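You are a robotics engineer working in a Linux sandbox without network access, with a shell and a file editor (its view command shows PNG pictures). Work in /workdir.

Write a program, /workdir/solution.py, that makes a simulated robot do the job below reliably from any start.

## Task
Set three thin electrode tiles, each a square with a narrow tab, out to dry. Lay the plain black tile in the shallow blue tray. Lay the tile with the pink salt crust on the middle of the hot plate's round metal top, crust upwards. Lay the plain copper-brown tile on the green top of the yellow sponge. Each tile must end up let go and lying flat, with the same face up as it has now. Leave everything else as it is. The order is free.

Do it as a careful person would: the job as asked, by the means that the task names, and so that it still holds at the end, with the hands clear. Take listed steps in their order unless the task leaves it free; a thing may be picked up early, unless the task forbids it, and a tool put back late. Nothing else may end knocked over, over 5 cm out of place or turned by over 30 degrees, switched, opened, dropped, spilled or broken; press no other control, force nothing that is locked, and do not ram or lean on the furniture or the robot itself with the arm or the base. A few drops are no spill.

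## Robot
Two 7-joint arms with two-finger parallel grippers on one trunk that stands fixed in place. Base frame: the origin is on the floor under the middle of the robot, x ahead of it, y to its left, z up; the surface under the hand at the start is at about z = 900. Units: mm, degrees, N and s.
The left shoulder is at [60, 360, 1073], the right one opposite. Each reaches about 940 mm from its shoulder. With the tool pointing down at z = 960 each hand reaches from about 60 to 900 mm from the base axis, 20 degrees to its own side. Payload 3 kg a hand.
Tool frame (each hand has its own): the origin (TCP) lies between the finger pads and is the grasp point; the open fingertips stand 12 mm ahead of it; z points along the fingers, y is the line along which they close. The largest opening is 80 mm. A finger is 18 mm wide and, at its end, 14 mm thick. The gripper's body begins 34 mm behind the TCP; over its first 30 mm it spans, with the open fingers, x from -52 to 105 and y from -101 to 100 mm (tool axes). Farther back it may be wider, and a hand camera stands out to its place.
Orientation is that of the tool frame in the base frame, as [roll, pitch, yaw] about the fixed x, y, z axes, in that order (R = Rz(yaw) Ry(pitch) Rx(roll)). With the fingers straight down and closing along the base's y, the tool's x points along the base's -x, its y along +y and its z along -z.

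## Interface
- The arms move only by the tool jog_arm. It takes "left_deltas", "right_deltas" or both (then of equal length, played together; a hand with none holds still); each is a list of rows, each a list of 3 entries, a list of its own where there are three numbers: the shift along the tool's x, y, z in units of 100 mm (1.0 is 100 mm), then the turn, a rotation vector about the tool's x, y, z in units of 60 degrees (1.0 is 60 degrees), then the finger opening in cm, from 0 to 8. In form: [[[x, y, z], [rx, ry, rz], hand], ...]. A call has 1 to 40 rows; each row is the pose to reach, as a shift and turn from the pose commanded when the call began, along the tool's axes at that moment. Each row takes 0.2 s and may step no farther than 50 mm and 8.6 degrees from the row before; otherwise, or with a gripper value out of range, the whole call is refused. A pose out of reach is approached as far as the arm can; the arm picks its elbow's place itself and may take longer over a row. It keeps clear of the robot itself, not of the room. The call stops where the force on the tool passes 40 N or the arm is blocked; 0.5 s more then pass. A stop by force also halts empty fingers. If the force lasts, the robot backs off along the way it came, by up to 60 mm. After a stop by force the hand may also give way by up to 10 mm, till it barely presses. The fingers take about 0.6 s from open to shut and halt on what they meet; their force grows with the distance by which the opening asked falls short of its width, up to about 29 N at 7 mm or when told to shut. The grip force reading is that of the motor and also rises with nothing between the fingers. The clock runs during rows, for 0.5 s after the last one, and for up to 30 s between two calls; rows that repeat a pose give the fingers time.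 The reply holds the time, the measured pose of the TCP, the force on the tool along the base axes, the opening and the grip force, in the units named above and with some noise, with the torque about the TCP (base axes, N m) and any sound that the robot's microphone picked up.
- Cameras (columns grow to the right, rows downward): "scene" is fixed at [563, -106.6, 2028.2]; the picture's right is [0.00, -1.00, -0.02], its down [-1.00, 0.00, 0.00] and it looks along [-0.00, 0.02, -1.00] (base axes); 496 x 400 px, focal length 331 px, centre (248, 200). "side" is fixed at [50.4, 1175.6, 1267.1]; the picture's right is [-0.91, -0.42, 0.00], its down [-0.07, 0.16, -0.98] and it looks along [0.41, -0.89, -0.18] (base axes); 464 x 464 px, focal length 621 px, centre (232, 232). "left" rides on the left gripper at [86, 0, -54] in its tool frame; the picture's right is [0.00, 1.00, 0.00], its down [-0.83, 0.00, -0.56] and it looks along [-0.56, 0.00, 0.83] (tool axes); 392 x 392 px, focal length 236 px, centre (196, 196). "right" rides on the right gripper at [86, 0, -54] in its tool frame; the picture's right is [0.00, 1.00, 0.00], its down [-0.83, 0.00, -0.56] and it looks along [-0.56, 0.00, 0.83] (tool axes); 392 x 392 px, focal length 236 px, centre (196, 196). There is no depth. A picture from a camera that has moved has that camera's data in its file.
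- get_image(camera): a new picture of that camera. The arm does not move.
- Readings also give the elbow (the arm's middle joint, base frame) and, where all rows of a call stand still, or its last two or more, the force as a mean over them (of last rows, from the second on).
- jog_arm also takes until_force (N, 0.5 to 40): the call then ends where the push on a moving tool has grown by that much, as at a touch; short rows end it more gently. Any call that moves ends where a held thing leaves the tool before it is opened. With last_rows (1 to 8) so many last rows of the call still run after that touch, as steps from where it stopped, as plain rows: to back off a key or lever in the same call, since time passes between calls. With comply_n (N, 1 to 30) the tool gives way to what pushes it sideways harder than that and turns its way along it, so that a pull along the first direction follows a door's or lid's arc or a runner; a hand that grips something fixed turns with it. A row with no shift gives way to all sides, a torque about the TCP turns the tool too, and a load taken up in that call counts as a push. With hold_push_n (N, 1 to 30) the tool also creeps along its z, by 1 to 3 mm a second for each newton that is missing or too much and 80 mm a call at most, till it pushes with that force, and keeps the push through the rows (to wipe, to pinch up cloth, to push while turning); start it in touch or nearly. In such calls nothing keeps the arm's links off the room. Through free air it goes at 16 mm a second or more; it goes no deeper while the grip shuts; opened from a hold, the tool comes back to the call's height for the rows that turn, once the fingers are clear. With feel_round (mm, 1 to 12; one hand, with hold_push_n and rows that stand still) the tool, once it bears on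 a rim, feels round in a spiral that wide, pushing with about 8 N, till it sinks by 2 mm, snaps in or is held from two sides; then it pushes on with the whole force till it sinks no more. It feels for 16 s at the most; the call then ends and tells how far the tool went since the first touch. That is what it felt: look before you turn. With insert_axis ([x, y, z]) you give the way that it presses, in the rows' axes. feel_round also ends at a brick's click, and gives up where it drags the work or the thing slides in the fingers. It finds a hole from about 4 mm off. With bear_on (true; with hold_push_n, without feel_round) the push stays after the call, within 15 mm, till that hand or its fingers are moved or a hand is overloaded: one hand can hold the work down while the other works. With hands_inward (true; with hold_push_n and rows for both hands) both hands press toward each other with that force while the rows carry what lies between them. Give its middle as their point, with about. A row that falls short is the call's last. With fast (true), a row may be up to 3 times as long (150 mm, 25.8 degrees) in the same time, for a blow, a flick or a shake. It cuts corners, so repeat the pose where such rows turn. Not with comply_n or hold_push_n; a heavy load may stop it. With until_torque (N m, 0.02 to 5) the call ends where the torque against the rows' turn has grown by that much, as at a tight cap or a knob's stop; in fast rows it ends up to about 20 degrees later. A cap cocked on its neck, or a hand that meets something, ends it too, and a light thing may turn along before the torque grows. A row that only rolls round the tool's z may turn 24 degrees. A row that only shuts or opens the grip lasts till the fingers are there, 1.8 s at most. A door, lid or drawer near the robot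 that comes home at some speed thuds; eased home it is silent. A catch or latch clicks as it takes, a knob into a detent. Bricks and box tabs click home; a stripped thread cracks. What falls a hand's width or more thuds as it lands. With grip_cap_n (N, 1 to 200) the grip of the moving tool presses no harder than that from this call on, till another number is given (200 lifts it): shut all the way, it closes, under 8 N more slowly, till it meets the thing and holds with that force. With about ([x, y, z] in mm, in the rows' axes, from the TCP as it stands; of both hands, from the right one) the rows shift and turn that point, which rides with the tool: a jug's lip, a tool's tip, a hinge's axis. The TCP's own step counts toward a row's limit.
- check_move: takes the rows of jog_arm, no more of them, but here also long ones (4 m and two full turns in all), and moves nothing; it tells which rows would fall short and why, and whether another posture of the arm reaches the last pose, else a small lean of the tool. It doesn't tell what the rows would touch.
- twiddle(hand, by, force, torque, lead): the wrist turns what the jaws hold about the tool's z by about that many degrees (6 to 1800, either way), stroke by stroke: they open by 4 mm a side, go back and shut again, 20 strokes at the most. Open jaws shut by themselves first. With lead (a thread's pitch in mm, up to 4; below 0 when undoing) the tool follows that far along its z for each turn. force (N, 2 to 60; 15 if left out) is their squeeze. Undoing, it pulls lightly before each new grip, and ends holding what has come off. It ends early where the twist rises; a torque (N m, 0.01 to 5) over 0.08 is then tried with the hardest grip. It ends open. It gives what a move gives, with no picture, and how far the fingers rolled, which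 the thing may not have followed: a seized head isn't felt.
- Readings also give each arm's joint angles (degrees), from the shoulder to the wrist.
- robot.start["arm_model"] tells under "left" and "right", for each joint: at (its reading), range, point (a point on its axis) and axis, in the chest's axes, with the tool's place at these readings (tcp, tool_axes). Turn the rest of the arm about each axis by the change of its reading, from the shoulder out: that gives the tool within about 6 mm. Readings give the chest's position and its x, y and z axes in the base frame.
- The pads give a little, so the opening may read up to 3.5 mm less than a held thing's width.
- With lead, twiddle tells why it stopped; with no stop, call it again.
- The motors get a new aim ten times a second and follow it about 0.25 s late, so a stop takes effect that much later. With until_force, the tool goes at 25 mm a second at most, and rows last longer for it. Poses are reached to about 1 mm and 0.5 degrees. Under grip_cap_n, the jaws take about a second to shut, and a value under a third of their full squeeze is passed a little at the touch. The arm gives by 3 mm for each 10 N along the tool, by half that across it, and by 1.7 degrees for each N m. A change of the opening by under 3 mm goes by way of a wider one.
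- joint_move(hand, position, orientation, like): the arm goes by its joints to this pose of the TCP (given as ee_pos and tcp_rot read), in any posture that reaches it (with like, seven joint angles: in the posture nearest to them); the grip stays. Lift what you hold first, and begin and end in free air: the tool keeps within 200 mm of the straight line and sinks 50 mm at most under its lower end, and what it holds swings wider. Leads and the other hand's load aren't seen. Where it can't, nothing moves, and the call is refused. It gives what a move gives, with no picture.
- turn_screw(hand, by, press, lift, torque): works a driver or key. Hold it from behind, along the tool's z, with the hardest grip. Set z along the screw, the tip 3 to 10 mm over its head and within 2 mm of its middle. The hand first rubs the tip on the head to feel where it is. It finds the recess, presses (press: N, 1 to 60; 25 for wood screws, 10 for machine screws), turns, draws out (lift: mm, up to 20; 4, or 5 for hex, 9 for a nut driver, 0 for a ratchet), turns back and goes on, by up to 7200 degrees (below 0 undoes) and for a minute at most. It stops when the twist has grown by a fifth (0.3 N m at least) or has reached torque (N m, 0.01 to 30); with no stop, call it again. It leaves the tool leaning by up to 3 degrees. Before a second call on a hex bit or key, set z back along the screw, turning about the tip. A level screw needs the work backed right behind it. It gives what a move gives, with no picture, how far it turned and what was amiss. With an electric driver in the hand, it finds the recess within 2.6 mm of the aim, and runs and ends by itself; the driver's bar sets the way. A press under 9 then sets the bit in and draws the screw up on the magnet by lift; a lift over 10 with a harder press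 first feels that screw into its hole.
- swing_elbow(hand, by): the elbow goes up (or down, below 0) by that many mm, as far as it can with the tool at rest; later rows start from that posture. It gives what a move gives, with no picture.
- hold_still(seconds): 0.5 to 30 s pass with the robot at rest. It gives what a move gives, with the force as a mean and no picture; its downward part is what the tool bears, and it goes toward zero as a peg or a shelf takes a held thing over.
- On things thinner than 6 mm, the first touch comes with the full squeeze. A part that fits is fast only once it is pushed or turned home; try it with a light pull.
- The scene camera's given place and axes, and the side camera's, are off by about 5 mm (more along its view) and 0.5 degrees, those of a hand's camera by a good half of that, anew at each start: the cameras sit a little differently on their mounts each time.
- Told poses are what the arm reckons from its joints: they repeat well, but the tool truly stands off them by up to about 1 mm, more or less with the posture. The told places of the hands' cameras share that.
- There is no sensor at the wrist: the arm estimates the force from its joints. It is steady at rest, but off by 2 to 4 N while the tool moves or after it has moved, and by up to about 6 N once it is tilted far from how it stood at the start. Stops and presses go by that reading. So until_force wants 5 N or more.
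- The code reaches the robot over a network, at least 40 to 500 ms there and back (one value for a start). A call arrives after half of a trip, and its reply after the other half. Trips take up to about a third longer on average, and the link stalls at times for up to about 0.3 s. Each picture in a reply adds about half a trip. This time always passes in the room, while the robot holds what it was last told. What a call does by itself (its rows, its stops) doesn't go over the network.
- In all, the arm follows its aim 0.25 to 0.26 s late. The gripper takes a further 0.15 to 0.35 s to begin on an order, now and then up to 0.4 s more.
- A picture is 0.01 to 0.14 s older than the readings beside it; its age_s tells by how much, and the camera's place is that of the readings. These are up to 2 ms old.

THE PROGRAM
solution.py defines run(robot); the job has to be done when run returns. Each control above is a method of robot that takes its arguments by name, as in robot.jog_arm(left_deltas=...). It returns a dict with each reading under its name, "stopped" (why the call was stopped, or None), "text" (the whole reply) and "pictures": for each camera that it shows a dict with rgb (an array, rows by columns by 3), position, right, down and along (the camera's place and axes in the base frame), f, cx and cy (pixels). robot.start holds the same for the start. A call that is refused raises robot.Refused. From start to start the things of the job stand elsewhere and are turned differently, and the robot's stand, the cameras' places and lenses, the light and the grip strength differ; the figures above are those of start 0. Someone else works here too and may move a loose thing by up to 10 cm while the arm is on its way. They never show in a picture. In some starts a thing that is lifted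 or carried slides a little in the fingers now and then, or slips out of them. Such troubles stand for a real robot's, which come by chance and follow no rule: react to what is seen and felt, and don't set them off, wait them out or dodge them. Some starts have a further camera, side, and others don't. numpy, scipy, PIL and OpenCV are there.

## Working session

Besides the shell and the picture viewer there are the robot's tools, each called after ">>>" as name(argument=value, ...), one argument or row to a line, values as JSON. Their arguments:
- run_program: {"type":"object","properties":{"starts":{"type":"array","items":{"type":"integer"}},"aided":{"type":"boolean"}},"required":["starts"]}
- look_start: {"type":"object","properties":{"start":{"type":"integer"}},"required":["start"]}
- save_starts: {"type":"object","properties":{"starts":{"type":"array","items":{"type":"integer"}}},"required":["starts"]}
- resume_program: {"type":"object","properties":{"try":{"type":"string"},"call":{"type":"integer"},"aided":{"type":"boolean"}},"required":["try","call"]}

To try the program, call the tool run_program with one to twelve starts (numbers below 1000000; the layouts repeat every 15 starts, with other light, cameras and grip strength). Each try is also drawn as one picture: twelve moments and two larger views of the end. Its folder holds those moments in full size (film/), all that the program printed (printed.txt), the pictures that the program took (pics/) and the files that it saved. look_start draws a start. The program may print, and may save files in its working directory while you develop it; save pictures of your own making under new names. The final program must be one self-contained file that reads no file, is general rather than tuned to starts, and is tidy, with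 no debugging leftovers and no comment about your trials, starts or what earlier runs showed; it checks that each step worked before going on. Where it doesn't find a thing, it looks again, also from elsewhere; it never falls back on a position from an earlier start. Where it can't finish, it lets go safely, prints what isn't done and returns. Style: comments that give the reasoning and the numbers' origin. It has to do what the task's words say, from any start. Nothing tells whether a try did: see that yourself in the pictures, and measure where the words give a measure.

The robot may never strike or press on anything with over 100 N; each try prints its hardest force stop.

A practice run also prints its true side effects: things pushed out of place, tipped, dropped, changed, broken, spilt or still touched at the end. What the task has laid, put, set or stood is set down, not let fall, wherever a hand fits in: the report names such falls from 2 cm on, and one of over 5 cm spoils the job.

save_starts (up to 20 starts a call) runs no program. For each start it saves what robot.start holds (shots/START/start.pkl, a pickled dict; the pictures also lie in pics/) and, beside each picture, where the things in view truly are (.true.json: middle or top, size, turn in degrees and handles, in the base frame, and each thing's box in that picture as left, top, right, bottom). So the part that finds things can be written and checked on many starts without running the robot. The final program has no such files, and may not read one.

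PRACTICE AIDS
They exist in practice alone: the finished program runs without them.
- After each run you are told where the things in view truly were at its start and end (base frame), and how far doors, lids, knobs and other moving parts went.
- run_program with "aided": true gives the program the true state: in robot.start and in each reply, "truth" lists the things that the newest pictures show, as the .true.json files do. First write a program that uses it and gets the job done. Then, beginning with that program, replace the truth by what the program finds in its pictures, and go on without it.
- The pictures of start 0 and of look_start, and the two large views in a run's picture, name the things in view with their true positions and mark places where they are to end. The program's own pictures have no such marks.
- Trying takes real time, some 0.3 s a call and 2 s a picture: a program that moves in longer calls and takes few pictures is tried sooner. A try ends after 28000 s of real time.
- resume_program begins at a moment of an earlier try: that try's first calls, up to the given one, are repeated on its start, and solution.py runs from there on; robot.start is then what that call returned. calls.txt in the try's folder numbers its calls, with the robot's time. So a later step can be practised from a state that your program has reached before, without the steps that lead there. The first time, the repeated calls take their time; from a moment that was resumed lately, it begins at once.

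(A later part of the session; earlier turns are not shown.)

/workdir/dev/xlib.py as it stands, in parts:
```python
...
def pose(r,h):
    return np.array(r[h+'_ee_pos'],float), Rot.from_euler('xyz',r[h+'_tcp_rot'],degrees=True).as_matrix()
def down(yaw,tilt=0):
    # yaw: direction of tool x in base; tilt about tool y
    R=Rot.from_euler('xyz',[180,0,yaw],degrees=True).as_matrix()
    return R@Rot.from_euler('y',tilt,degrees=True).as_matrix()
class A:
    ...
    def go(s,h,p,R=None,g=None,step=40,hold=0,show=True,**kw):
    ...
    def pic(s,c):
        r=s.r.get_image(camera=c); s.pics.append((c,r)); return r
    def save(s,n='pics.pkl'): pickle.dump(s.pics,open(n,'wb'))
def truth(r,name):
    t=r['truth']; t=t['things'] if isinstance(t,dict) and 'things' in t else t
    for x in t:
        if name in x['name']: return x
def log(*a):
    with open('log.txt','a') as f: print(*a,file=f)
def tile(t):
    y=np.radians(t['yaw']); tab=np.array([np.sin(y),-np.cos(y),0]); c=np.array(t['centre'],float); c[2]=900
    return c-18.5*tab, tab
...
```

```bash
cd /workdir/runs; cut -c1-150 $(ls -d */ | tail -1)log.txt | sed 's/right -> \[[^]]*\]//'
```

```text
== graphite 0 -20 270 0 [[812.0, -112.0, 901.0], -32.0, 0, [900.0, 903.0]] expect z 912.0
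 got [800.9, -86.6, 912.8] [179.9, 0.0, 148.5] F [0.2, -1.7, 1.9] gap 80.0 0.0 ): the force on the tool changed
 got [801.0, -86.5, 912.8] [179.9, 0.0, 148.5] F [-0.3, -1.7, 4.1] gap 80.0 0.1 
 got [801.2, -86.6, 913.2] [179.7, 0.0, 148.6] F [0.0, -0.8, 5.4] gap 61.0 28.4 
 got [798.8, -87.1, 1032.4] [179.9, -0.1, 148.6] F [1.2, -0.3, -0.4] gap 61.0 28.7 
 lifted [[810.0, -117.0, 1021.0], -32.0, 0, [1020.0, 1023.0]]
 got [480.0, -120.8, 1049.9] [-180.0, 0.2, 90.1] F [0.0, 0.3, 0.2] gap 61.0 28.7 
 carried [[462.0, -145.0, 1038.0], -90.0, 2, [1036.0, 1040.0]]
 got [480.2, -120.6, 914.4] [179.9, 0.2, 90.1] F [0.6, -0.4, 0.5] gap 61.0 29.1 
 got [480.1, -120.5, 914.4] [-180.0, 0.2, 90.1] F [0.4, 0.0, 1.0] gap 80.0 0.0 
== graphite 0 20 270 15 [[462.0, -145.0, 901.0], -90.0, 0, [900.0, 903.0]] expect z 913.9
 got [481.0, -159.9, 914.4] [179.9, -14.7, 90.1] F [-0.4, -0.6, 1.6] gap 80.0 0.0 ): the force on the tool changed
 got [481.2, -159.9, 914.4] [179.9, -14.7, 90.1] F [-1.3, -0.9, 4.5] gap 79.8 0.1 
 got [480.7, -160.0, 914.8] [-179.8, -14.7, 89.9] F [-0.7, -0.5, 4.8] gap 60.8 29.0 
 got [480.2, -159.5, 1014.2] [179.8, -14.6, 90.0] F [0.6, 0.6, -0.2] gap 60.8 29.2 
 lifted [[462.0, -144.0, 1001.0], -90.0, 1, [999.0, 1003.0]]
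 shaken [[462.0, -144.0, 1001.0], -90.0, 1, [999.0, 1003.0]]
 down [[462.0, -145.0, 901.0], -90.0, 0, [900.0, 903.0]]
== graphite 0 20 270 -30 [[462.0, -145.0, 901.0], -90.0, 0, [900.0, 903.0]] expect z 914.9
 got [480.9, -166.9, 914.9] [179.9, 30.0, 89.9] F [-1.3, 0.1, 1.5] gap 77.7 0.0 ): the force on the tool changed
 got [481.0, -166.8, 914.9] [180.0, 30.0, 89.9] F [-2.0, -0.5, 4.4] gap 77.7 0.0 
 got [481.0, -166.2, 915.2] [180.0, 30.0, 90.0] F [-2.0, -0.6, 3.9] gap 60.8 29.6 
 got [480.8, -166.4, 1015.1] [179.9, 30.1, 90.0] F [-1.1, -0.4, -1.2] gap 60.8 28.6 
 lifted [[462.0, -144.0, 1001.0], -90.0, 0, [1000.0, 1003.0]]
 shaken [[463.0, -145.0, 1001.0], -90.0, 0, [1000.0, 1003.0]]
 down [[462.0, -145.0, 901.0], -90.0, 0, [900.0, 903.0]]
== graphite 0 -20 270 35 [[462.0, -145.0, 901.0], -90.0, 0, [900.0, 903.0]] expect z 915.0
 got [480.4, -124.3, 915.7] [179.8, -34.9, 89.9] F [0.2, 1.2, 3.3] gap 77.7 0.4 ): the force on the tool changed
 got [480.6, -124.5, 915.6] [179.9, -34.9, 89.8] F [0.1, 1.3, 4.9] gap 77.7 0.2 
 got [480.9, -124.4, 915.6] [179.9, -34.9, 89.9] F [0.2, 1.6, 5.5] gap 61.0 28.7 
 got [480.3, -123.4, 1015.6] [-180.0, -34.9, 89.9] F [0.7, 1.3, 0.6] gap 61.0 28.3 
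 lifted [[462.0, -144.0, 1002.0], -90.0, 0, [1000.0, 1003.0]]
 shaken [[462.0, -145.0, 1001.0], -90.0, 0, [1000.0, 1003.0]]
 down [[462.0, -145.0, 901.0], -90.0, 0, [900.0, 903.0]]
== graphite 50 0 0 0 [[462.0, -145.0, 901.0], -90.0, 0, [900.0, 903.0]] expect z 912.0
 got [430.5, -144.9, 912.6] [180.0, -0.1, 179.8] F [0.4, -0.9, 2.5] gap 30.4 0.0 ): the force on the tool changed
 got [430.5, -144.8, 912.6] [180.0, -0.1, 179.8] F [-1.4, -1.3, 5.6] gap 30.2 0.0 
 got [430.7, -144.6, 912.5] [179.9, 0.0, 179.8] F [-0.6, -0.9, 5.9] gap 8.9 28.8 
 got [430.1, -144.4, 1012.3] [180.0, -0.1, 179.8] F [-0.5, 0.0, 0.2] gap 8.9 29.2 
 lifted [[461.0, -145.0, 1001.0], -90.0, 0, [1000.0, 1003.0]]
 shaken [[461.0, -146.0, 901.0], -90.0, 0, [900.0, 903.0]]
 down [[461.0, -145.0, 901.0], -90.0, 0, [900.0, 903.0]]
== graphite 43 0 0 0 [[461.0, -145.0, 901.0], -90.0, 0, [900.0, 903.0]] expect z 912.0
 got [436.2, -144.5, 912.6] [-179.9, 0.1, 179.9] F [-1.8, 0.5, 2.3] gap 30.0 0.0 ): the force on the tool changed
 got [436.3, -144.5, 912.6] [-180.0, 0.1, 179.9] F [-3.6, -0.1, 4.9] gap 29.8 0.0 
 got [436.4, -144.5, 912.6] [179.7, 0.2, 179.9] F [-1.0, 0.7, 1.5] gap 15.2 0.0 ): the force on the tool passed 
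 got [436.4, -143.6, 1012.9] [-179.8, -0.2, -180.0] F [1.5, -0.9, 1.0] gap 0.0 21.1 
 lifted [[462.0, -145.0, 901.0], -90.0, 0, [900.0, 903.0]]
 shaken [[462.0, -145.0, 901.0], -90.0, 0, [900.0, 903.0]]
 down [[462.0, -144.0, 901.0], -90.0, 0, [900.0, 903.0]]
== graphite 60 0 0 0 [[462.0, -144.0, 901.0], -90.0, 0, [900.0, 903.0]] expect z 912.0
 got [420.4, -143.5, 912.7] [-179.8, -0.2, -180.0] F [-0.2, -1.5, 2.7] gap 30.0 0.0 ): the force on the tool changed
 got [420.5, -143.5, 912.6] [-179.9, -0.1, -180.0] F [-1.7, -1.6, 5.1] gap 29.8 0.0 
 got [420.8, -143.0, 912.5] [180.0, 0.0, -179.9] F [-1.0, 0.6, 5.2] gap 8.9 28.8 
 got [420.7, -143.6, 1012.3] [-179.9, -0.1, 180.0] F [-0.4, -1.7, 1.1] gap 8.9 28.7 
 lifted [[463.0, -144.0, 1001.0], -90.0, 0, [1000.0, 1003.0]]
 shaken [[463.0, -144.0, 1002.0], -90.0, 0, [1000.0, 1003.0]]
 down [[462.0, -145.0, 901.0], -90.0, 0, [900.0, 903.0]]
== graphite 45 0 0 5 [[462.0, -145.0, 901.0], -90.0, 0, [900.0, 903.0]] expect z 912.7
 got [427.6, -144.8, 913.5] [-179.7, -5.0, -179.9] F [0.6, -2.2, 1.7] gap 29.8 0.0 ): the force on the tool changed
 got [427.6, -144.8, 913.4] [-179.8, -5.0, -179.8] F [-1.3, -2.9, 4.7] gap 29.6 0.1 
 got [428.0, -144.5, 913.3] [-179.9, -4.9, -179.7] F [-0.3, 0.3, 4.7] gap 8.9 28.9 
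 got [427.6, -145.1, 1013.9] [-179.8, -5.0, -179.8] F [0.9, -0.1, 0.7] gap 0.0 23.0 d): the held thing left the tool
 lifted [[462.0, -145.0, 901.0], -90.0, 0, [900.0, 903.0]]
 shaken [[462.0, -145.0, 901.0], -90.0, 0, [900.0, 903.0]]
 down [[462.0, -144.0, 901.0], -90.0, 0, [900.0, 903.0]]
== graphite 45 0 0 -15 [[462.0, -144.0, 901.0], -90.0, 0, [900.0, 903.0]] expect z 913.9
 got [440.9, -143.6, 914.3] [180.0, 15.0, -180.0] F [-1.4, 1.7, 1.9] gap 30.0 0.0 ): the force on the tool changed
 got [440.9, -143.6, 914.3] [179.9, 15.0, -180.0] F [-1.9, 1.5, 4.2] gap 29.8 0.0 
 got [441.0, -143.5, 914.4] [180.0, 15.0, -180.0] F [-1.4, 0.9, 4.8] gap 8.7 29.2 
 got [441.0, -143.7, 1014.4] [180.0, 14.9, -180.0] F [0.4, 0.1, -0.3] gap 8.7 29.3 
 lifted [[462.0, -145.0, 1001.0], -90.0, 0, [1000.0, 1003.0]]
 shaken [[462.0, -144.0, 1000.0], -90.0, 4, [995.0, 1004.0]]
 down [[462.0, -145.0, 901.0], -90.0, 0, [900.0, 903.0]]
== graphite -20 0 0 40 [[462.0, -145.0, 901.0], -90.0, 0, [900.0, 903.0]] expect z 915.0
 got [501.3, -145.4, 915.5] [179.9, -39.9, 179.8] F [0.3, -1.5, 4.0] gap 78.1 0.0 ): the force on the tool changed
 got [501.3, -145.4, 915.5] [179.9, -39.9, 179.8] F [-0.3, -1.7, 6.8] gap 78.1 0.0 
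 got [501.8, -145.3, 915.7] [179.9, -39.9, 179.8] F [0.1, -1.1, 7.5] gap 60.8 28.8 
 got [500.9, -145.1, 996.8] [179.8, -39.8, -179.7] F [0.3, -2.7, 2.1] gap 0.0 22.0 d): the held thing left the tool
 lifted [[462.0, -146.0, 901.0], -90.0, 0, [900.0, 903.0]]
 shaken [[462.0, -146.0, 901.0], -90.0, 0, [900.0, 903.0]]
 down [[463.0, -173.0, 901.0], -92.0, 0, [900.0, 903.0]]
== graphite 0 0 0 0 [[463.0, -173.0, 901.0], -92.0, 0, [900.0, 903.0]] expect z 912.0
 got [482.0, -172.7, 915.7] [-179.9, 0.0, 177.9] F [0.9, 0.3, 2.1] gap 0.0 22.3 ): the force on the tool changed
 got [482.7, -172.5, 915.5] [-180.0, -0.1, 177.9] F [-2.1, -0.5, 9.3] gap 0.0 22.4 
 got [482.6, -221.9, 915.5] [179.9, 0.1, 178.0] F [-0.2, 3.5, 7.8] gap 0.0 23.4 
 dragged [[464.0, -221.0, 901.0], -92.0, 0, [900.0, 903.0]]
== graphite 0 0 0 25 [[464.0, -221.0, 901.0], -92.0, 0, [900.0, 903.0]] expect z 914.7
 got [479.5, -222.2, 918.2] [180.0, -25.0, 178.0] F [1.5, -1.5, 3.5] gap 19.9 0.0 ): the force on the tool changed
 got [479.6, -222.2, 918.1] [180.0, -25.0, 178.0] F [0.7, -1.9, 6.0] gap 19.9 0.2 
 got [479.4, -271.1, 918.0] [179.9, -24.9, 178.1] F [1.4, 1.1, 5.9] gap 19.9 0.0 
 dragged [[464.0, -268.0, 901.0], -91.0, 0, [900.0, 903.0]]
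```

>>> run_program(
  starts=[15,30],
  aided=true,
)

```text
start 15: the program ran to its end; ended at 279 s after 178 calls; force stops 2, the hardest at 40 N; side effects: none; picture: runs/006_start15/film.png
truly, at the start (base frame, mm): graphite electrode middle [812.0, -112.0, 901.0], turned -32.0 degrees; parts tray middle [446.0, 138.0, 911.0], turned 12.0 degrees; salt-crusted titanium electrode middle [677.0, 87.0, 900.0], turned -98.0 degrees; hot plate top [730.0, 400.0, 980.0], turned -90.0 degrees; copper electrode middle [381.0, -12.0, 900.0], turned -13.0 degrees; sponge middle [579.0, -477.0, 916.0]; yellow screw cap middle [655.0, -175.0, 971.0], turned -90.0 degrees; red screw cap middle [650.0, -250.0, 971.0], turned -90.0 degrees; white screw cap middle [640.0, -308.0, 971.0], turned -90.0 degrees; yellow buffer jar middle [655.0, -175.0, 937.0], turned -90.0 degrees; red buffer jar middle [650.0, -250.0, 937.0], turned -90.0 degrees; meter probe middle [735.0, -324.0, 985.0], turned -90.0 degrees; thumb nut middle [645.0, -80.0, 933.0], turned -90.0 degrees; sample jar middle [640.0, -308.0, 937.0], turned -90.0 degrees; tube fitting middle [685.0, -90.0, 912.0], turned -90.0 degrees; thumb nut middle [725.0, -80.0, 933.0], turned -90.0 degrees
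truly, at the end (base frame, mm): graphite electrode middle [478.0, -201.0, 901.0], turned -90.0 degrees; parts tray middle [446.0, 138.0, 911.0], turned 12.0 degrees; salt-crusted titanium electrode middle [677.0, 87.0, 900.0], turned -98.0 degrees; hot plate top [730.0, 400.0, 980.0], turned -90.0 degrees; copper electrode middle [455.0, -26.0, 900.0], turned -30.0 degrees; sponge middle [579.0, -477.0, 916.0]; red screw cap middle [650.0, -250.0, 971.0], turned -90.0 degrees; yellow screw cap middle [655.0, -175.0, 971.0], turned -90.0 degrees; red buffer jar middle [650.0, -250.0, 937.0], turned -90.0 degrees; yellow buffer jar middle [655.0, -175.0, 937.0], turned -90.0 degrees; white screw cap middle [640.0, -308.0, 971.0], turned -90.0 degrees; sample jar middle [640.0, -308.0, 937.0], turned -90.0 degrees; thumb nut middle [645.0, -80.0, 933.0], turned -90.0 degrees; stained titanium electrode middle [666.0, -40.0, 922.0], turned -90.0 degrees; thumb nut middle [645.0, 0.0, 933.0], turned -90.0 degrees; cell window frame middle [685.0, -40.0, 924.0], turned -90.0 degrees
truly, parts that move: dial turns from 0 (shut) to 355 (open) degrees: 0 at the start, 0 to 0 on the way, 0 at the end

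start 30: the program crashed; ended at 34 s after 21 calls; force stops 0; side effects: none; picture: runs/006_start30/film.png
truly, at the start (base frame, mm): graphite electrode middle [812.0, -112.0, 901.0], turned -32.0 degrees; parts tray middle [446.0, 138.0, 911.0], turned 12.0 degrees; salt-crusted titanium electrode middle [677.0, 87.0, 900.0], turned -98.0 degrees; hot plate top [730.0, 400.0, 980.0], turned -90.0 degrees; copper electrode middle [381.0, -12.0, 900.0], turned -13.0 degrees; sponge middle [579.0, -477.0, 916.0]; heat knob middle [626.0, 360.0, 932.0], turned to 0.0 degrees (shut 0.0, open 270.0); red screw cap middle [650.0, -250.0, 971.0], turned -90.0 degrees; yellow screw cap middle [655.0, -175.0, 971.0], turned -90.0 degrees; white screw cap middle [640.0, -308.0, 971.0], turned -90.0 degrees; bench scale tare button middle [661.0, 176.0, 919.0], slid to -0.0 (shut 0.0, open 2.0); meter probe middle [735.0, -324.0, 985.0], turned -90.0 degrees; red buffer jar middle [650.0, -250.0, 937.0], turned -90.0 degrees; hot plate middle [723.0, 400.0, 940.0], turned -90.0 degrees; bench scale middle [735.0, 225.0, 909.0], turned -90.0 degrees; yellow buffer jar middle [655.0, -175.0, 937.0], turned -90.0 degrees
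truly, at the end (base frame, mm): graphite electrode middle [826.0, -86.0, 901.0], turned -30.0 degrees; parts tray middle [446.0, 138.0, 911.0], turned 12.0 degrees; salt-crusted titanium electrode middle [677.0, 87.0, 900.0], turned -98.0 degrees; hot plate top [730.0, 400.0, 980.0], turned -90.0 degrees; copper electrode middle [381.0, -12.0, 900.0], turned -13.0 degrees; sponge middle [579.0, -477.0, 916.0]; thumb nut middle [725.0, -80.0, 933.0], turned -90.0 degrees; thumb nut middle [725.0, 0.0, 933.0], turned -90.0 degrees; cell window frame middle [685.0, -40.0, 924.0], turned -90.0 degrees; tube fitting middle [685.0, -90.0, 912.0], turned -90.0 degrees; stained titanium electrode middle [666.0, -40.0, 922.0], turned -90.0 degrees; spare cell block middle [685.0, -40.0, 919.0], turned -90.0 degrees; thumb nut middle [645.0, -80.0, 933.0], turned -90.0 degrees; yellow screw cap middle [655.0, -175.0, 971.0], turned -90.0 degrees; tube fitting middle [685.0, 10.0, 912.0], turned -90.0 degrees; yellow buffer jar middle [655.0, -175.0, 937.0], turned -90.0 degrees
truly, parts that move: heat knob turns from 0 (shut) to 270 (open) degrees: 0 at the start, 0 to 0 on the way, 0 at the end; bench scale tare button slides from 0 (shut) to 2 (open) mm: -0 at the start, -0 to -0 on the way, -0 at the end; meter power key slides from 0 (shut) to 2 (open) mm: -0 at the start, -0 to -0 on the way, -0 at the end; dial turns from 0 (shut) to 355 (open) degrees: 0 at the start, 0 to 0 on the way, 0 at the end
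Traceback (most recent call last):
  File "solution.py", line 64, in run
    p,R=grab(a,h,n,du,dv,ya,tilt,op)
        ~~~~^^^^^^^^^^^^^^^^^^^^^^^^
  File "solution.py", line 50, in grab
    r=a.go(h,g+[0,0,-8],R,step=2,until_force=6)
  File "solution.py", line 21, in go
    r=s.r.jog_arm(**{h+'_deltas':s.rows(h,p,R,s.g[h],step,hold=hold)},**kw)
Refused: the rows must be a list of 1 to 40 entries
```

```bash
cd /workdir/runs; for d in $(ls -d */ | tail -2); do echo $d; grep -E "==|lifted|shaken|left the|passed|carried" ${d}log.txt | sed 's/right -> \[[^]]*\]//; s/\[\[.*expect.*//' | cut -c1-130 | tr -d '\n' | sed 's/==/\n/g'; echo; done
```

```text
006_start15/

 graphite 0 -20 270 0  lifted [[811.0, -112.0, 1003.0], -31.0, 0, [1001.0, 1005.0]] carried [[461.0, -143.0, 1039.0], -89.0, 0, [1037.0, 1040.0]] got [481.0, -121.0, 915.5] [179.8, -0.1, 90.3] F [0.8, 0.3, 0.2] gap 0.0 30.7 ): the held thing left the tool;
 graphite 0 20 270 15  lifted [[422.0, -141.0, 1002.0], -89.0, 1, [1000.0, 1004.0]] shaken [[423.0, -141.0, 1001.0], -89.0, 3, [998.0, 1004.0]]
 graphite 0 20 270 -30  lifted [[421.0, -140.0, 1002.0], -90.0, 0, [1000.0, 1003.0]] shaken [[422.0, -140.0, 1002.0], -90.0, 0, [1000.0, 1004.0]]
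 graphite 0 -20 270 35  got [440.2, -118.8, 1003.2] [180.0, -34.9, 90.2] F [-0.8, 0.9, 1.8] gap 0.0 31.5 d): the held thing left the tool lifted [[422.0, -114.0, 901.0], -93.0, 0, [900.0, 903.0]] shaken [[422.0, -114.0, 901.0], -93.0, 0, [900.0, 903.0]]
 graphite 50 0 0 0  lifted [[435.0, -115.0, 1001.0], -93.0, 0, [1000.0, 1003.0]] shaken [[435.0, -115.0, 1001.0], -93.0, 0, [1000.0, 1003.0]]
 graphite 43 0 0 0  got [409.5, -113.5, 912.8] [179.8, 0.1, 177.1] F [-0.1, 0.4, -0.1] gap 12.6 1.9 ): the force on the tool passed  lifted [[435.0, -115.0, 901.0], -93.0, 0, [900.0, 903.0]] shaken [[435.0, -115.0, 901.0], -93.0, 0, [900.0, 903.0]]
 graphite 60 0 0 0  got [393.4, -112.2, 913.1] [179.9, -0.1, 177.0] F [0.3, -0.4, 0.8] gap 30.0 0.1 ): the force on the tool passed  lifted [[436.0, -115.0, 1001.0], -93.0, 0, [1000.0, 1003.0]] shaken [[435.0, -115.0, 1001.0], -93.0, 0, [1000.0, 1003.0]]
 graphite 45 0 0 5  lifted [[435.0, -114.0, 1002.0], -93.0, 0, [1000.0, 1004.0]] shaken [[474.0, -114.0, 901.0], -93.0, 0, [900.0, 903.0]]
 graphite 45 0 0 -15  lifted [[474.0, -114.0, 1002.0], -93.0, 0, [1000.0, 1003.0]] shaken [[474.0, -114.0, 1001.0], -93.0, 0, [1000.0, 1003.0]]
 graphite -20 0 0 40  got [513.3, -117.4, 975.3] [-179.9, -39.7, 176.8] F [-1.0, 0.6, 0.9] gap 0.0 31.1 ): the held thing left the tool; lifted [[476.0, -115.0, 901.0], -94.0, 0, [900.0, 903.0]] shaken [[476.0, -115.0, 901.0], -94.0, 0, [900.0, 903.0]]
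 graphite 0 0 0 0 
 graphite 0 0 0 25 
006_start30/

 graphite 0 -20 270 0  lifted [[826.0, -86.0, 901.0], -30.0, 0, [900.0, 903.0]] carried [[826.0, -86.0, 901.0], -30.0, 0, [900.0, 903.0]]
 graphite 0 20 270 15 
```

```bash
cd /workdir/runs; head -16 006_start15/log.txt | cut -c1-170; grep -B3 -A1 "passed" 006_start15/log.txt | cut -c1-170; head -8 006_start30/log.txt | cut -c1-170;  head -14 006_start15/calls.txt
```

```text
== graphite 0 -20 270 0 [[812.0, -112.0, 901.0], -32.0, 0, [900.0, 903.0]] expect z 912.0
right -> [804.8 -85.7 904. ] got [804.5, -85.1, 912.9] [180.0, -0.1, 148.3] F [-1.5, -0.2, 0.6] gap 80.0 0.2 ): the force on the tool changed
right -> [804.5 -85.1 911.9] got [804.9, -85.5, 912.8] [179.9, -0.1, 148.3] F [-1.6, 0.8, 3.7] gap 79.8 0.1 
right -> [804.5 -85.1 911.9] got [805.4, -86.0, 913.0] [-179.9, 0.1, 147.9] F [-3.5, -2.3, 4.4] gap 60.9 40.3 
right -> [ 804.5  -85.1 1042.9] got [802.6, -86.1, 1014.4] [-179.9, 0.1, 147.9] F [-0.8, 0.8, 0.2] gap 60.9 40.0 
 lifted [[811.0, -112.0, 1003.0], -31.0, 0, [1001.0, 1005.0]]
right -> [ 480 -120 1050] got [480.3, -120.9, 1049.6] [-179.9, 0.0, 90.2] F [0.0, -1.3, -0.7] gap 60.9 39.6 
 carried [[461.0, -143.0, 1039.0], -89.0, 0, [1037.0, 1040.0]]
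right -> [ 480 -120  914] got [481.0, -121.0, 915.5] [179.8, -0.1, 90.3] F [0.8, 0.3, 0.2] gap 0.0 30.7 ): the held thing left the tool;
right -> [ 480 -120  914] got [480.3, -120.3, 915.4] [-179.9, -0.2, 90.2] F [-0.5, -0.6, 2.2] gap 79.8 0.3 
== graphite 0 20 270 15 [[423.0, -141.0, 901.0], -89.0, 0, [900.0, 903.0]] expect z 913.9
right -> [ 441.7 -155.1  905.9] got [441.9, -155.8, 915.2] [-179.8, -15.0, 90.9] F [-0.1, 0.6, 1.2] gap 79.8 0.1 ): the force on the tool changed
right -> [ 441.9 -155.8  914.2] got [442.0, -155.8, 915.1] [180.0, -15.0, 90.9] F [-0.8, 0.3, 3.6] gap 79.6 0.0 
right -> [ 441.9 -155.8  914.2] got [442.6, -155.5, 914.9] [179.9, -15.2, 90.8] F [-0.5, -1.4, 4.9] gap 60.7 39.7 
right -> [ 441.9 -155.8 1015.2] got [441.6, -155.5, 1015.3] [-179.9, -15.3, 90.8] F [-0.4, 0.6, 1.1] gap 60.7 40.2 
 lifted [[422.0, -141.0, 1002.0], -89.0, 1, [1000.0, 1004.0]]
== graphite 43 0 0 0 [[434.0, -115.0, 901.0], -93.0, 0, [900.0, 903.0]] expect z 912.0
right -> [ 409.5 -113.7  904. ] got [409.2, -113.4, 912.6] [-180.0, 0.1, 177.1] F [0.8, 0.8, 0.8] gap 29.6 0.4 ): the force on the tool changed
right -> [ 409.2 -113.4  911.6] got [409.3, -113.4, 912.6] [179.9, 0.1, 177.1] F [-0.6, 0.4, 3.6] gap 29.6 0.0 
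right -> [ 409.2 -113.4  911.6] got [409.5, -113.5, 912.8] [179.8, 0.1, 177.1] F [-0.1, 0.4, -0.1] gap 12.6 1.9 ): the force on the tool passed 
right -> [ 409.2 -113.4 1012.6] got [408.7, -113.0, 1013.1] [179.8, 0.2, 177.1] F [0.2, -0.1, 0.5] gap 0.0 31.2 
--
 shaken [[435.0, -115.0, 901.0], -93.0, 0, [900.0, 903.0]]
 down [[435.0, -115.0, 901.0], -93.0, 0, [900.0, 903.0]]
== graphite 60 0 0 0 [[435.0, -115.0, 901.0], -93.0, 0, [900.0, 903.0]] expect z 912.0
right -> [ 393.6 -112.8  904. ] got [393.4, -112.2, 913.1] [179.9, -0.1, 177.0] F [0.3, -0.4, 0.8] gap 30.0 0.1 ): the force on the tool passed 
right -> [ 393.4 -112.2  912.1] got [393.5, -112.2, 913.0] [179.9, 0.0, 177.0] F [0.2, 0.3, 2.7] gap 30.0 0.0 
== graphite 0 -20 270 0 [[812.0, -112.0, 901.0], -32.0, 0, [900.0, 903.0]] expect z 912.0
right -> [804.8 -85.7 904. ] got [801.7, -85.8, 914.4] [179.8, -0.1, 148.9] F [-0.7, -1.5, 0.6] gap 79.8 0.1 d): the force on the tool change
right -> [801.7 -85.8 913.4] got [800.7, -86.1, 914.3] [179.7, 0.0, 148.9] F [0.8, -0.9, 1.2] gap 80.0 0.1 
right -> [801.7 -85.8 913.4] got [801.0, -86.4, 914.5] [179.7, 0.1, 148.9] F [0.5, -0.7, 3.0] gap 0.0 21.6 
right -> [ 801.7  -85.8 1044.4] got [798.9, -86.8, 1034.3] [179.8, 0.1, 148.9] F [-0.6, 0.3, -0.4] gap 0.0 21.8 
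 lifted [[826.0, -86.0, 901.0], -30.0, 0, [900.0, 903.0]]
right -> [ 480 -120 1050] got [479.9, -120.3, 1049.7] [179.8, -0.2, 89.8] F [0.8, -0.4, -1.7] gap 0.0 22.0 
 carried [[826.0, -86.0, 901.0], -30.0, 0, [900.0, 903.0]]
1 2.7 s jog_arm
2 5.0 s jog_arm
3 5.2 s get_image
4 7.5 s jog_arm
5 7.8 s get_image
6 10.2 s jog_arm
7 12.8 s jog_arm
8 14.0 s jog_arm
9 16.3 s jog_arm
10 19.5 s jog_arm
11 19.7 s get_image
12 24.2 s jog_arm
13 24.4 s get_image
14 27.6 s jog_arm
```

```bash
cd /workdir/dev; cat >> xlib.py <<'E'
def grab2(a,h,name,du,dv,ya,tilt,op,cap,press=1.0):
    def aim():
        t=truth(a.pic(h),name) or truth(a.pic('scene'),name)
        sq,u=tile(t); v=np.array([-u[1],u[0],0]); y=np.degrees(np.arctan2(u[1],u[0]))+ya
        R0=a.cmd[h][1]; R=max([down(y,tilt),down(y+180,-tilt)],key=lambda R:R[:,0]@[-1,.3,0])
        return sq+du*u+dv*v-(12*R[:,2]+9*R[:,0]*(-np.sign(R[2,0]) if tilt else 0)),R
    g,R=aim(); a.go(h,g+[0,0,110],R,g=op,show=False,hold=1)
    for k in range(3):
        g,R=aim(); a.go(h,g+[0,0,12],R,g=op,show=False,hold=1)
        g2,R2=aim()
        if np.linalg.norm(g2-g)<3: break
        log('moved',g2-g)
    r=a.go(h,g+[0,0,-8],R,step=2,until_force=6,show=False)
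    p=pose(r,h)[0]; a.cmd[h]=(p,R)
    r=a.go(h,p-[0,0,press],R,hold=1,show=False); r=a.go(h,p-[0,0,press],R,g=0,hold=8,grip_cap_n=cap,show=False)
    log('grab',name,'cap',cap,'z',r[h+'_ee_pos'][2],'gap',r[h+'_finger_gap'],r[h+'_gripper_force'],r['stopped'] and r['stopped'][25:60])
    return p,R
E
cat > e5.py <<'E'
def run(robot):
    a=A(robot); h='right'; n='copper'
    a.go('left',[330,520,1150],down(180),show=False)
    for cap in (200,8,200,8,4,15):
        p,R=grab2(a,h,n,0,0,0,0,80,cap); t0=a.last['time_s']; s=''
        for k in range(9):
            r=a.go(h,p+[0,(0,40,0,-40)[k%4],100 if k<8 else 2],R,step=10,show=False)
            if r[h+'_finger_gap']<50: s+=' DROP t=%.1f z=%.0f'%(r['time_s']-t0,r[h+'_ee_pos'][2]-p[2]); break
            t=truth(a.pic(h),n); d=R.T@(tile(t)[0]*[1,1,0]+[0,0,t['centre'][2]]-pose(r,h)[0]); s+=' (%.0f %.0f t%d)'%(d[0],d[2],t['tilt'])
        log('   ',s, 'T=%.0f'%(r['time_s']-t0))
        p=a.cmd[h][0]; a.go(h,p,R,g=80,hold=4,show=False); a.go(h,[p[0],p[1],1030],R,show=False)
E
cat xlib.py e5.py > ../solution.py
```

```text
(no output)
```

>>> run_program(
  starts=[2,5,8,14,15],
  aided=true,
)

```text
start 2: the program ran to its end; ended at 169 s after 125 calls; force stops 0; side effects: copper electrode was dropped, not set down; picture: runs/007_start2/film.png
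truly, at the start (base frame, mm): graphite electrode middle [772.0, 45.0, 901.0], turned 92.0 degrees; parts tray middle [434.0, 264.0, 911.0], turned -116.0 degrees; salt-crusted titanium electrode middle [627.0, 137.0, 900.0], turned -98.0 degrees; hot plate top [680.0, 450.0, 980.0], turned -90.0 degrees; copper electrode middle [415.0, -92.0, 900.0], turned -23.0 degrees; sponge middle [409.0, -379.0, 916.0]; yellow screw cap middle [605.0, -125.0, 971.0], turned -90.0 degrees; red screw cap middle [600.0, -200.0, 971.0], turned -90.0 degrees; white screw cap middle [590.0, -258.0, 971.0], turned -90.0 degrees; yellow buffer jar middle [605.0, -125.0, 937.0], turned -90.0 degrees; red buffer jar middle [600.0, -200.0, 937.0], turned -90.0 degrees; heat knob middle [576.0, 410.0, 932.0], turned to 0.0 degrees (shut 0.0, open 270.0); meter probe middle [685.0, -274.0, 985.0], turned -90.0 degrees; thumb nut middle [595.0, -30.0, 933.0], turned -90.0 degrees; sample jar middle [590.0, -258.0, 937.0], turned -90.0 degrees; hot plate middle [673.0, 450.0, 940.0], turned -90.0 degrees
truly, at the end (base frame, mm): graphite electrode middle [772.0, 45.0, 901.0], turned 92.0 degrees; parts tray middle [434.0, 264.0, 911.0], turned -116.0 degrees; salt-crusted titanium electrode middle [627.0, 137.0, 900.0], turned -98.0 degrees; hot plate top [680.0, 450.0, 980.0], turned -90.0 degrees; copper electrode middle [449.0, -31.0, 900.0], turned -22.0 degrees; sponge middle [409.0, -379.0, 916.0]; thumb nut middle [595.0, -30.0, 933.0], turned -90.0 degrees; thumb nut middle [595.0, 50.0, 933.0], turned -90.0 degrees; yellow screw cap middle [605.0, -125.0, 971.0], turned -90.0 degrees; stained titanium electrode middle [616.0, 10.0, 922.0], turned -90.0 degrees; yellow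 buffer jar middle [605.0, -125.0, 937.0], turned -90.0 degrees; cell window frame middle [635.0, 10.0, 924.0], turned -90.0 degrees; spare cell block middle [635.0, 10.0, 919.0], turned -90.0 degrees; tube fitting middle [635.0, 60.0, 912.0], turned -90.0 degrees; thumb nut middle [675.0, -30.0, 933.0], turned -90.0 degrees; red screw cap middle [600.0, -200.0, 971.0], turned -90.0 degrees
truly, parts that move: heat knob turns from 0 (shut) to 270 (open) degrees: 0 at the start, 0 to 0 on the way, 0 at the end

start 5: the program ran to its end; ended at 107 s after 90 calls; force stops 2, the hardest at 40 N; side effects: none; picture: runs/007_start5/film.png
truly, at the start (base frame, mm): graphite electrode middle [798.0, -72.0, 901.0], turned -163.0 degrees; parts tray middle [492.0, 287.0, 911.0], turned -173.0 degrees; salt-crusted titanium electrode middle [677.0, 87.0, 900.0], turned -98.0 degrees; hot plate top [730.0, 400.0, 980.0], turned -90.0 degrees; copper electrode middle [422.0, -5.0, 900.0], turned -103.0 degrees; sponge middle [467.0, -444.0, 916.0]; yellow screw cap middle [655.0, -175.0, 971.0], turned -90.0 degrees; red screw cap middle [650.0, -250.0, 971.0], turned -90.0 degrees; white screw cap middle [640.0, -308.0, 971.0], turned -90.0 degrees; yellow buffer jar middle [655.0, -175.0, 937.0], turned -90.0 degrees; red buffer jar middle [650.0, -250.0, 937.0], turned -90.0 degrees; sample jar middle [640.0, -308.0, 937.0], turned -90.0 degrees; thumb nut middle [645.0, -80.0, 933.0], turned -90.0 degrees; meter probe middle [735.0, -324.0, 985.0], turned -90.0 degrees; tube fitting middle [685.0, -90.0, 912.0], turned -90.0 degrees; thumb nut middle [725.0, -80.0, 933.0], turned -90.0 degrees
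truly, at the end (base frame, mm): graphite electrode middle [798.0, -72.0, 901.0], turned -163.0 degrees; parts tray middle [492.0, 287.0, 911.0], turned -173.0 degrees; salt-crusted titanium electrode middle [677.0, 87.0, 900.0], turned -98.0 degrees; hot plate top [730.0, 400.0, 980.0], turned -90.0 degrees; copper electrode middle [439.0, -12.0, 900.0], turned -97.0 degrees; sponge middle [467.0, -444.0, 916.0]; thumb nut middle [645.0, 0.0, 933.0], turned -90.0 degrees; thumb nut middle [645.0, -80.0, 933.0], turned -90.0 degrees; stained titanium electrode middle [666.0, -40.0, 922.0], turned -90.0 degrees; cell window frame middle [685.0, -40.0, 924.0], turned -90.0 degrees; tube fitting middle [685.0, 10.0, 912.0], turned -90.0 degrees; spare cell block middle [685.0, -40.0, 919.0], turned -90.0 degrees; yellow screw cap middle [655.0, -175.0, 971.0], turned -90.0 degrees; yellow buffer jar middle [655.0, -175.0, 937.0], turned -90.0 degrees; thumb nut middle [725.0, 0.0, 933.0], turned -90.0 degrees; thumb nut middle [725.0, -80.0, 933.0], turned -90.0 degrees
truly, parts that move: bench scale tare button slides from 0 (shut) to 2 (open) mm: -0 at the start, -0 to -0 on the way, -0 at the end

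start 8: the program ran to its end; ended at 105 s after 83 calls; force stops 5, the hardest at 40 N; side effects: copper electrode was dropped, not set down; picture: runs/007_start8/film.png
truly, at the start (base frame, mm): graphite electrode middle [733.0, -71.0, 901.0], turned -101.0 degrees; parts tray middle [453.0, 4.0, 911.0], turned -176.0 degrees; salt-crusted titanium electrode middle [577.0, 38.0, 900.0], turned -98.0 degrees; hot plate top [630.0, 350.0, 980.0], turned -90.0 degrees; copper electrode middle [415.0, -180.0, 900.0], turned 29.0 degrees; sponge middle [446.0, -449.0, 916.0]; red screw cap middle [550.0, -300.0, 971.0], turned -90.0 degrees; yellow screw cap middle [555.0, -225.0, 971.0], turned -90.0 degrees; white screw cap middle [540.0, -358.0, 971.0], turned -90.0 degrees; blue bottle cap middle [810.0, 50.0, 1040.0], turned -175.0 degrees; bench scale middle [635.0, 175.0, 909.0], turned -90.0 degrees; bench scale tare button middle [561.0, 126.0, 919.0], slid to -0.0 (shut 0.0, open 2.0); red buffer jar middle [550.0, -300.0, 937.0], turned -90.0 degrees; yellow buffer jar middle [555.0, -225.0, 937.0], turned -90.0 degrees; meter probe middle [635.0, -374.0, 985.0], turned -90.0 degrees; sample jar middle [540.0, -358.0, 937.0], turned -90.0 degrees
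truly, at the end (base frame, mm): graphite electrode middle [733.0, -71.0, 901.0], turned -101.0 degrees; parts tray middle [453.0, 4.0, 911.0], turned -176.0 degrees; salt-crusted titanium electrode middle [577.0, 38.0, 900.0], turned -98.0 degrees; hot plate top [630.0, 350.0, 980.0], turned -90.0 degrees; copper electrode middle [398.0, -233.0, 900.0], turned 30.0 degrees; sponge middle [446.0, -449.0, 916.0]; yellow screw cap middle [555.0, -225.0, 971.0], turned -90.0 degrees; red screw cap middle [550.0, -300.0, 971.0], turned -90.0 degrees; yellow buffer jar middle [555.0, -225.0, 937.0], turned -90.0 degrees; thumb nut middle [545.0, -130.0, 933.0], turned -90.0 degrees; red buffer jar middle [550.0, -300.0, 937.0], turned -90.0 degrees; white screw cap middle [540.0, -358.0, 971.0], turned -90.0 degrees; sample jar middle [540.0, -358.0, 937.0], turned -90.0 degrees; thumb nut middle [545.0, -50.0, 933.0], turned -90.0 degrees; stained titanium electrode middle [566.0, -90.0, 922.0], turned -90.0 degrees; cell window frame middle [585.0, -90.0, 924.0], turned -90.0 degrees
truly, parts that move: bench scale tare button slides from 0 (shut) to 2 (open) mm: -0 at the start, -0 to -0 on the way, -0 at the end; bath time knob turns from 0 (shut) to 270 (open) degrees: 0 at the start, 0 to 0 on the way, 0 at the end

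start 14: the program ran to its end; ended at 118 s after 109 calls; force stops 2, the hardest at 40 N; side effects: copper electrode was dropped, not set down; picture: runs/007_start14/film.png
truly, at the start (base frame, mm): graphite electrode middle [880.0, 182.0, 901.0], turned -58.0 degrees; parts tray middle [393.0, 215.0, 911.0], turned -127.0 degrees; salt-crusted titanium electrode middle [527.0, 187.0, 900.0], turned -98.0 degrees; hot plate top [580.0, 500.0, 980.0], turned -90.0 degrees; copper electrode middle [388.0, -48.0, 900.0], turned 82.0 degrees; sponge middle [315.0, -313.0, 916.0]; meter probe middle [585.0, -224.0, 985.0], turned -90.0 degrees; yellow screw cap middle [505.0, -75.0, 971.0], turned -90.0 degrees; red screw cap middle [500.0, -150.0, 971.0], turned -90.0 degrees; dial middle [700.0, -145.0, 948.0], turned to 0.0 degrees (shut 0.0, open 355.0); thumb nut middle [575.0, 20.0, 933.0], turned -90.0 degrees; yellow buffer jar middle [505.0, -75.0, 937.0], turned -90.0 degrees; white screw cap middle [490.0, -208.0, 971.0], turned -90.0 degrees; kitchen timer middle [700.0, -145.0, 917.0], turned -90.0 degrees; red buffer jar middle [500.0, -150.0, 937.0], turned -90.0 degrees; large beaker middle [770.0, -40.0, 947.0], turned -90.0 degrees
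truly, at the end (base frame, mm): graphite electrode middle [880.0, 182.0, 901.0], turned -58.0 degrees; parts tray middle [393.0, 215.0, 911.0], turned -127.0 degrees; salt-crusted titanium electrode middle [527.0, 187.0, 900.0], turned -98.0 degrees; hot plate top [580.0, 500.0, 980.0], turned -90.0 degrees; copper electrode middle [387.0, -81.0, 900.0], turned 82.0 degrees; sponge middle [315.0, -313.0, 916.0]; yellow screw cap middle [505.0, -75.0, 971.0], turned -90.0 degrees; red screw cap middle [500.0, -150.0, 971.0], turned -90.0 degrees; yellow buffer jar middle [505.0, -75.0, 937.0], turned -90.0 degrees; red buffer jar middle [500.0, -150.0, 937.0], turned -90.0 degrees; white screw cap middle [490.0, -208.0, 971.0], turned -90.0 degrees; thumb nut middle [495.0, 20.0, 933.0], turned -90.0 degrees; sample jar middle [490.0, -208.0, 937.0], turned -90.0 degrees; tube fitting middle [535.0, 10.0, 912.0], turned -90.0 degrees; thumb nut middle [495.0, 100.0, 933.0], turned -90.0 degrees; stained titanium electrode middle [516.0, 60.0, 922.0], turned -90.0 degrees
truly, parts that move: dial turns from 0 (shut) to 355 (open) degrees: 0 at the start, 0 to 0 on the way, 0 at the end; heat knob turns from 0 (shut) to 270 (open) degrees: 0 at the start, 0 to 0 on the way, 0 at the end

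start 15: the program ran to its end; ended at 134 s after 94 calls; force stops 2, the hardest at 40 N; side effects: copper electrode was dropped, not set down; picture: runs/007_start15/film.png
truly, at the start (base frame, mm): graphite electrode middle [812.0, -112.0, 901.0], turned -32.0 degrees; parts tray middle [446.0, 138.0, 911.0], turned 12.0 degrees; salt-crusted titanium electrode middle [677.0, 87.0, 900.0], turned -98.0 degrees; hot plate top [730.0, 400.0, 980.0], turned -90.0 degrees; copper electrode middle [381.0, -12.0, 900.0], turned -13.0 degrees; sponge middle [579.0, -477.0, 916.0]; yellow screw cap middle [655.0, -175.0, 971.0], turned -90.0 degrees; red screw cap middle [650.0, -250.0, 971.0], turned -90.0 degrees; white screw cap middle [640.0, -308.0, 971.0], turned -90.0 degrees; yellow buffer jar middle [655.0, -175.0, 937.0], turned -90.0 degrees; red buffer jar middle [650.0, -250.0, 937.0], turned -90.0 degrees; meter probe middle [735.0, -324.0, 985.0], turned -90.0 degrees; thumb nut middle [645.0, -80.0, 933.0], turned -90.0 degrees; sample jar middle [640.0, -308.0, 937.0], turned -90.0 degrees; tube fitting middle [685.0, -90.0, 912.0], turned -90.0 degrees; thumb nut middle [725.0, -80.0, 933.0], turned -90.0 degrees
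truly, at the end (base frame, mm): graphite electrode middle [812.0, -112.0, 901.0], turned -32.0 degrees; parts tray middle [446.0, 138.0, 911.0], turned 12.0 degrees; salt-crusted titanium electrode middle [677.0, 87.0, 900.0], turned -98.0 degrees; hot plate top [730.0, 400.0, 980.0], turned -90.0 degrees; copper electrode middle [357.0, -6.0, 900.0], turned -14.0 degrees; sponge middle [579.0, -477.0, 916.0]; thumb nut middle [645.0, 0.0, 933.0], turned -90.0 degrees; thumb nut middle [645.0, -80.0, 933.0], turned -90.0 degrees; yellow screw cap middle [655.0, -175.0, 971.0], turned -90.0 degrees; stained titanium electrode middle [666.0, -40.0, 922.0], turned -90.0 degrees; cell window frame middle [685.0, -40.0, 924.0], turned -90.0 degrees; yellow buffer jar middle [655.0, -175.0, 937.0], turned -90.0 degrees; spare cell block middle [685.0, -40.0, 919.0], turned -90.0 degrees; red screw cap middle [650.0, -250.0, 971.0], turned -90.0 degrees; red buffer jar middle [650.0, -250.0, 937.0], turned -90.0 degrees; thumb nut middle [725.0, 0.0, 933.0], turned -90.0 degrees
truly, parts that move: bench scale tare button slides from 0 (shut) to 2 (open) mm: -0 at the start, -0 to -0 on the way, -0 at the end
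```

```bash
cd /workdir/runs; for d in 007*/; do echo $d; cat ${d}log.txt | sed 's/grab copper//' | tr -d '\n' | sed 's/ cap/\ncap/g; s/None//g'; echo; done
```

```text
007_start14/

cap 200 z 911.5 gap 60.8 31.0      (-0 11 t0) (0 11 t0) (0 11 t0) (0 11 t0) (-0 11 t0) (0 11 t0) (0 11 t0) (0 11 t0) (-0 11 t0) T=16
cap 8 z 911.5 gap 61.4 8.1      (1 11 t1) (1 11 t1) (1 11 t1) (0 12 t1) (0 12 t1) (1 11 t1) (1 11 t1) (1 12 t1) (0 12 t1) T=16
cap 200 z 911.6 gap 60.8 31.5      (1 11 t0) (1 10 t0) (0 10 t0) (1 11 t0) DROP t=8.2 z=100 T=8
cap 8 z 911.6 gap 61.4 8.1      DROP t=2.3 z=69 T=2
cap 4 z 911.8 gap 70.7 0.0 and): the force on the tool passed      DROP t=2.7 z=100 T=3
cap 15 z 911.6 gap 61.4 6.0 and): the force on the tool passed      DROP t=1.0 z=8 T=1
007_start15/

cap 200 z 914.1 gap 48.3 3.7 and): the force on the tool passed      DROP t=2.8 z=99 T=3
cap 8 z 912.9 gap 61.5 4.5      (-0 23 t0) DROP t=4.4 z=100 T=4
cap 200 z 913.3 gap 60.7 40.1 and): the force on the tool passed      DROP t=2.8 z=100 T=3
cap 8 z 913.0 gap 61.3 9.5      (-1 12 t1) (0 12 t1) (-1 13 t1) (-0 12 t0) (-1 12 t1) (-1 12 t1) (-2 13 t1) (0 12 t1) (-2 13 t1) T=20
cap 4 z 913.0 gap 61.5 5.1      (1 22 t0) DROP t=4.7 z=100 T=5
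cap 15 z 913.1 gap 61.3 12.0      (-1 13 t0) (-0 13 t0) (0 113 t0) DROP t=9.3 z=100 T=9
007_start2/
moved [34.40128119 59.2418981   0.        ]
cap 200 z 912.9 gap 60.6 41.1      (0 13 t0) (1 12 t0) (-0 12 t0) (-0 12 t0) (-0 12 t0) (-0 12 t0) (1 13 t0) (0 13 t0) (0 12 t0) T=20
cap 8 z 912.7 gap 61.2 10.8      DROP t=3.6 z=99 T=4
cap 200 z 912.9 gap 60.6 41.2      (0 13 t0) (0 13 t0) (-0 13 t0) (-0 13 t0) (-1 13 t0) (0 12 t0) (1 12 t0) (-1 13 t0) (-0 12 t0) T=20
cap 8 z 912.9 gap 61.2 10.7      (0 13 t0) (0 12 t0) (1 13 t0) (0 12 t0) (1 13 t0) (0 12 t0) (1 12 t0) (1 13 t0) (1 12 t0) T=20
cap 4 z 912.9 gap 61.5 5.3      (0 23 t0) DROP t=4.5 z=100 T=4
cap 15 z 912.8 gap 61.2 12.6      (-2 112 t0) DROP t=4.4 z=99 T=4
007_start5/

cap 200 z 913.2 gap 74.4 0.6 and): the force on the tool passed      DROP t=2.6 z=100 T=3
cap 8 z 912.4 gap 61.4 6.4      (-10 78 t0) DROP t=4.1 z=100 T=4
cap 200 z 912.2 gap 61.0 21.5      (0 12 t0) (-0 12 t0) (0 12 t0) (0 12 t0) (0 12 t0) (-0 12 t0) (0 11 t0) (0 12 t0) (-0 12 t0) T=16
cap 8 z 912.3 gap 61.4 6.9      (-9 79 t0) DROP t=4.2 z=100 T=4
cap 4 z 912.3 gap 61.7 4.4      (-0 24 t0) DROP t=3.9 z=99 T=4
cap 15 z 913.0 gap 60.0 0.0 and): the force on the tool passed      DROP t=2.5 z=100 T=2
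007_start8/

cap 200 z 912.3 gap 60.8 43.9      (-1 12 t0) (1 11 t0) (-1 12 t0) (-0 12 t0) (-1 11 t0) (-0 12 t0) (-1 11 t0) DROP t=14.9 z=100 T=15
cap 8 z 912.5 gap 65.8 0.0 and): the force on the tool passed      DROP t=2.9 z=100 T=3
cap 200 z 913.3 gap 30.2 0.1 and): the force on the tool passed      DROP t=2.7 z=99 T=3
cap 8 z 912.4 gap 62.0 0.6 and): the force on the tool passed      DROP t=2.9 z=100 T=3
cap 4 z 912.4 gap 75.7 0.0 and): the force on the tool passed      (-0 113 t0) DROP t=4.5 z=100 T=4
cap 15 z 912.5 gap 71.3 0.1 and): the force on the tool passed      DROP t=2.9 z=100 T=3
```

```bash
cd /workdir/runs; grep -n "" 007_start2/calls.txt | sed -n '100,125p' | cut -d: -f2 | tr '\n' ';'; ls 007_start2/pics/*right.png | tail -12 | tr '\n' ' '; python3 -c "
from PIL import Image
import glob
fs=sorted(glob.glob('007_start2/pics/*right.png'))[-10:]
W=Image.new('RGB',(392*5,250*2))
for i,f in enumerate(fs): W.paste(Image.open(f).crop((0,142,392,392)),((i%5)*392,(i//5)*250))
W.save('/tmp/a.png')"
```

```text
100 130.5 s get_image;101 131.8 s jog_arm;102 132.2 s get_image;103 133.9 s jog_arm;104 134.1 s get_image;105 136.6 s jog_arm;106 137.9 s jog_arm;107 141.9 s jog_arm;108 143.3 s jog_arm;109 143.5 s get_image;110 146.4 s jog_arm;111 149.0 s jog_arm;112 150.0 s jog_arm;113 150.2 s get_image;114 151.8 s jog_arm;115 152.0 s get_image;116 153.8 s jog_arm;117 154.1 s get_image;118 156.7 s jog_arm;119 157.9 s jog_arm;120 162.0 s jog_arm;121 165.0 s jog_arm;122 165.3 s get_image;123 166.4 s jog_arm;124 168.1 s jog_arm;125 169.0 s jog_arm;007_start2/pics/110_right.png 007_start2/pics/112_right.png 007_start2/pics/114_right.png 007_start2/pics/117_right.png 007_start2/pics/120_right.png 007_start2/pics/122_right.png 007_start2/pics/125_right.png 007_start2/pics/131_right.png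 007_start2/pics/136_right.png 007_start2/pics/138_right.png 007_start2/pics/140_right.png 007_start2/pics/146_right.png 
```

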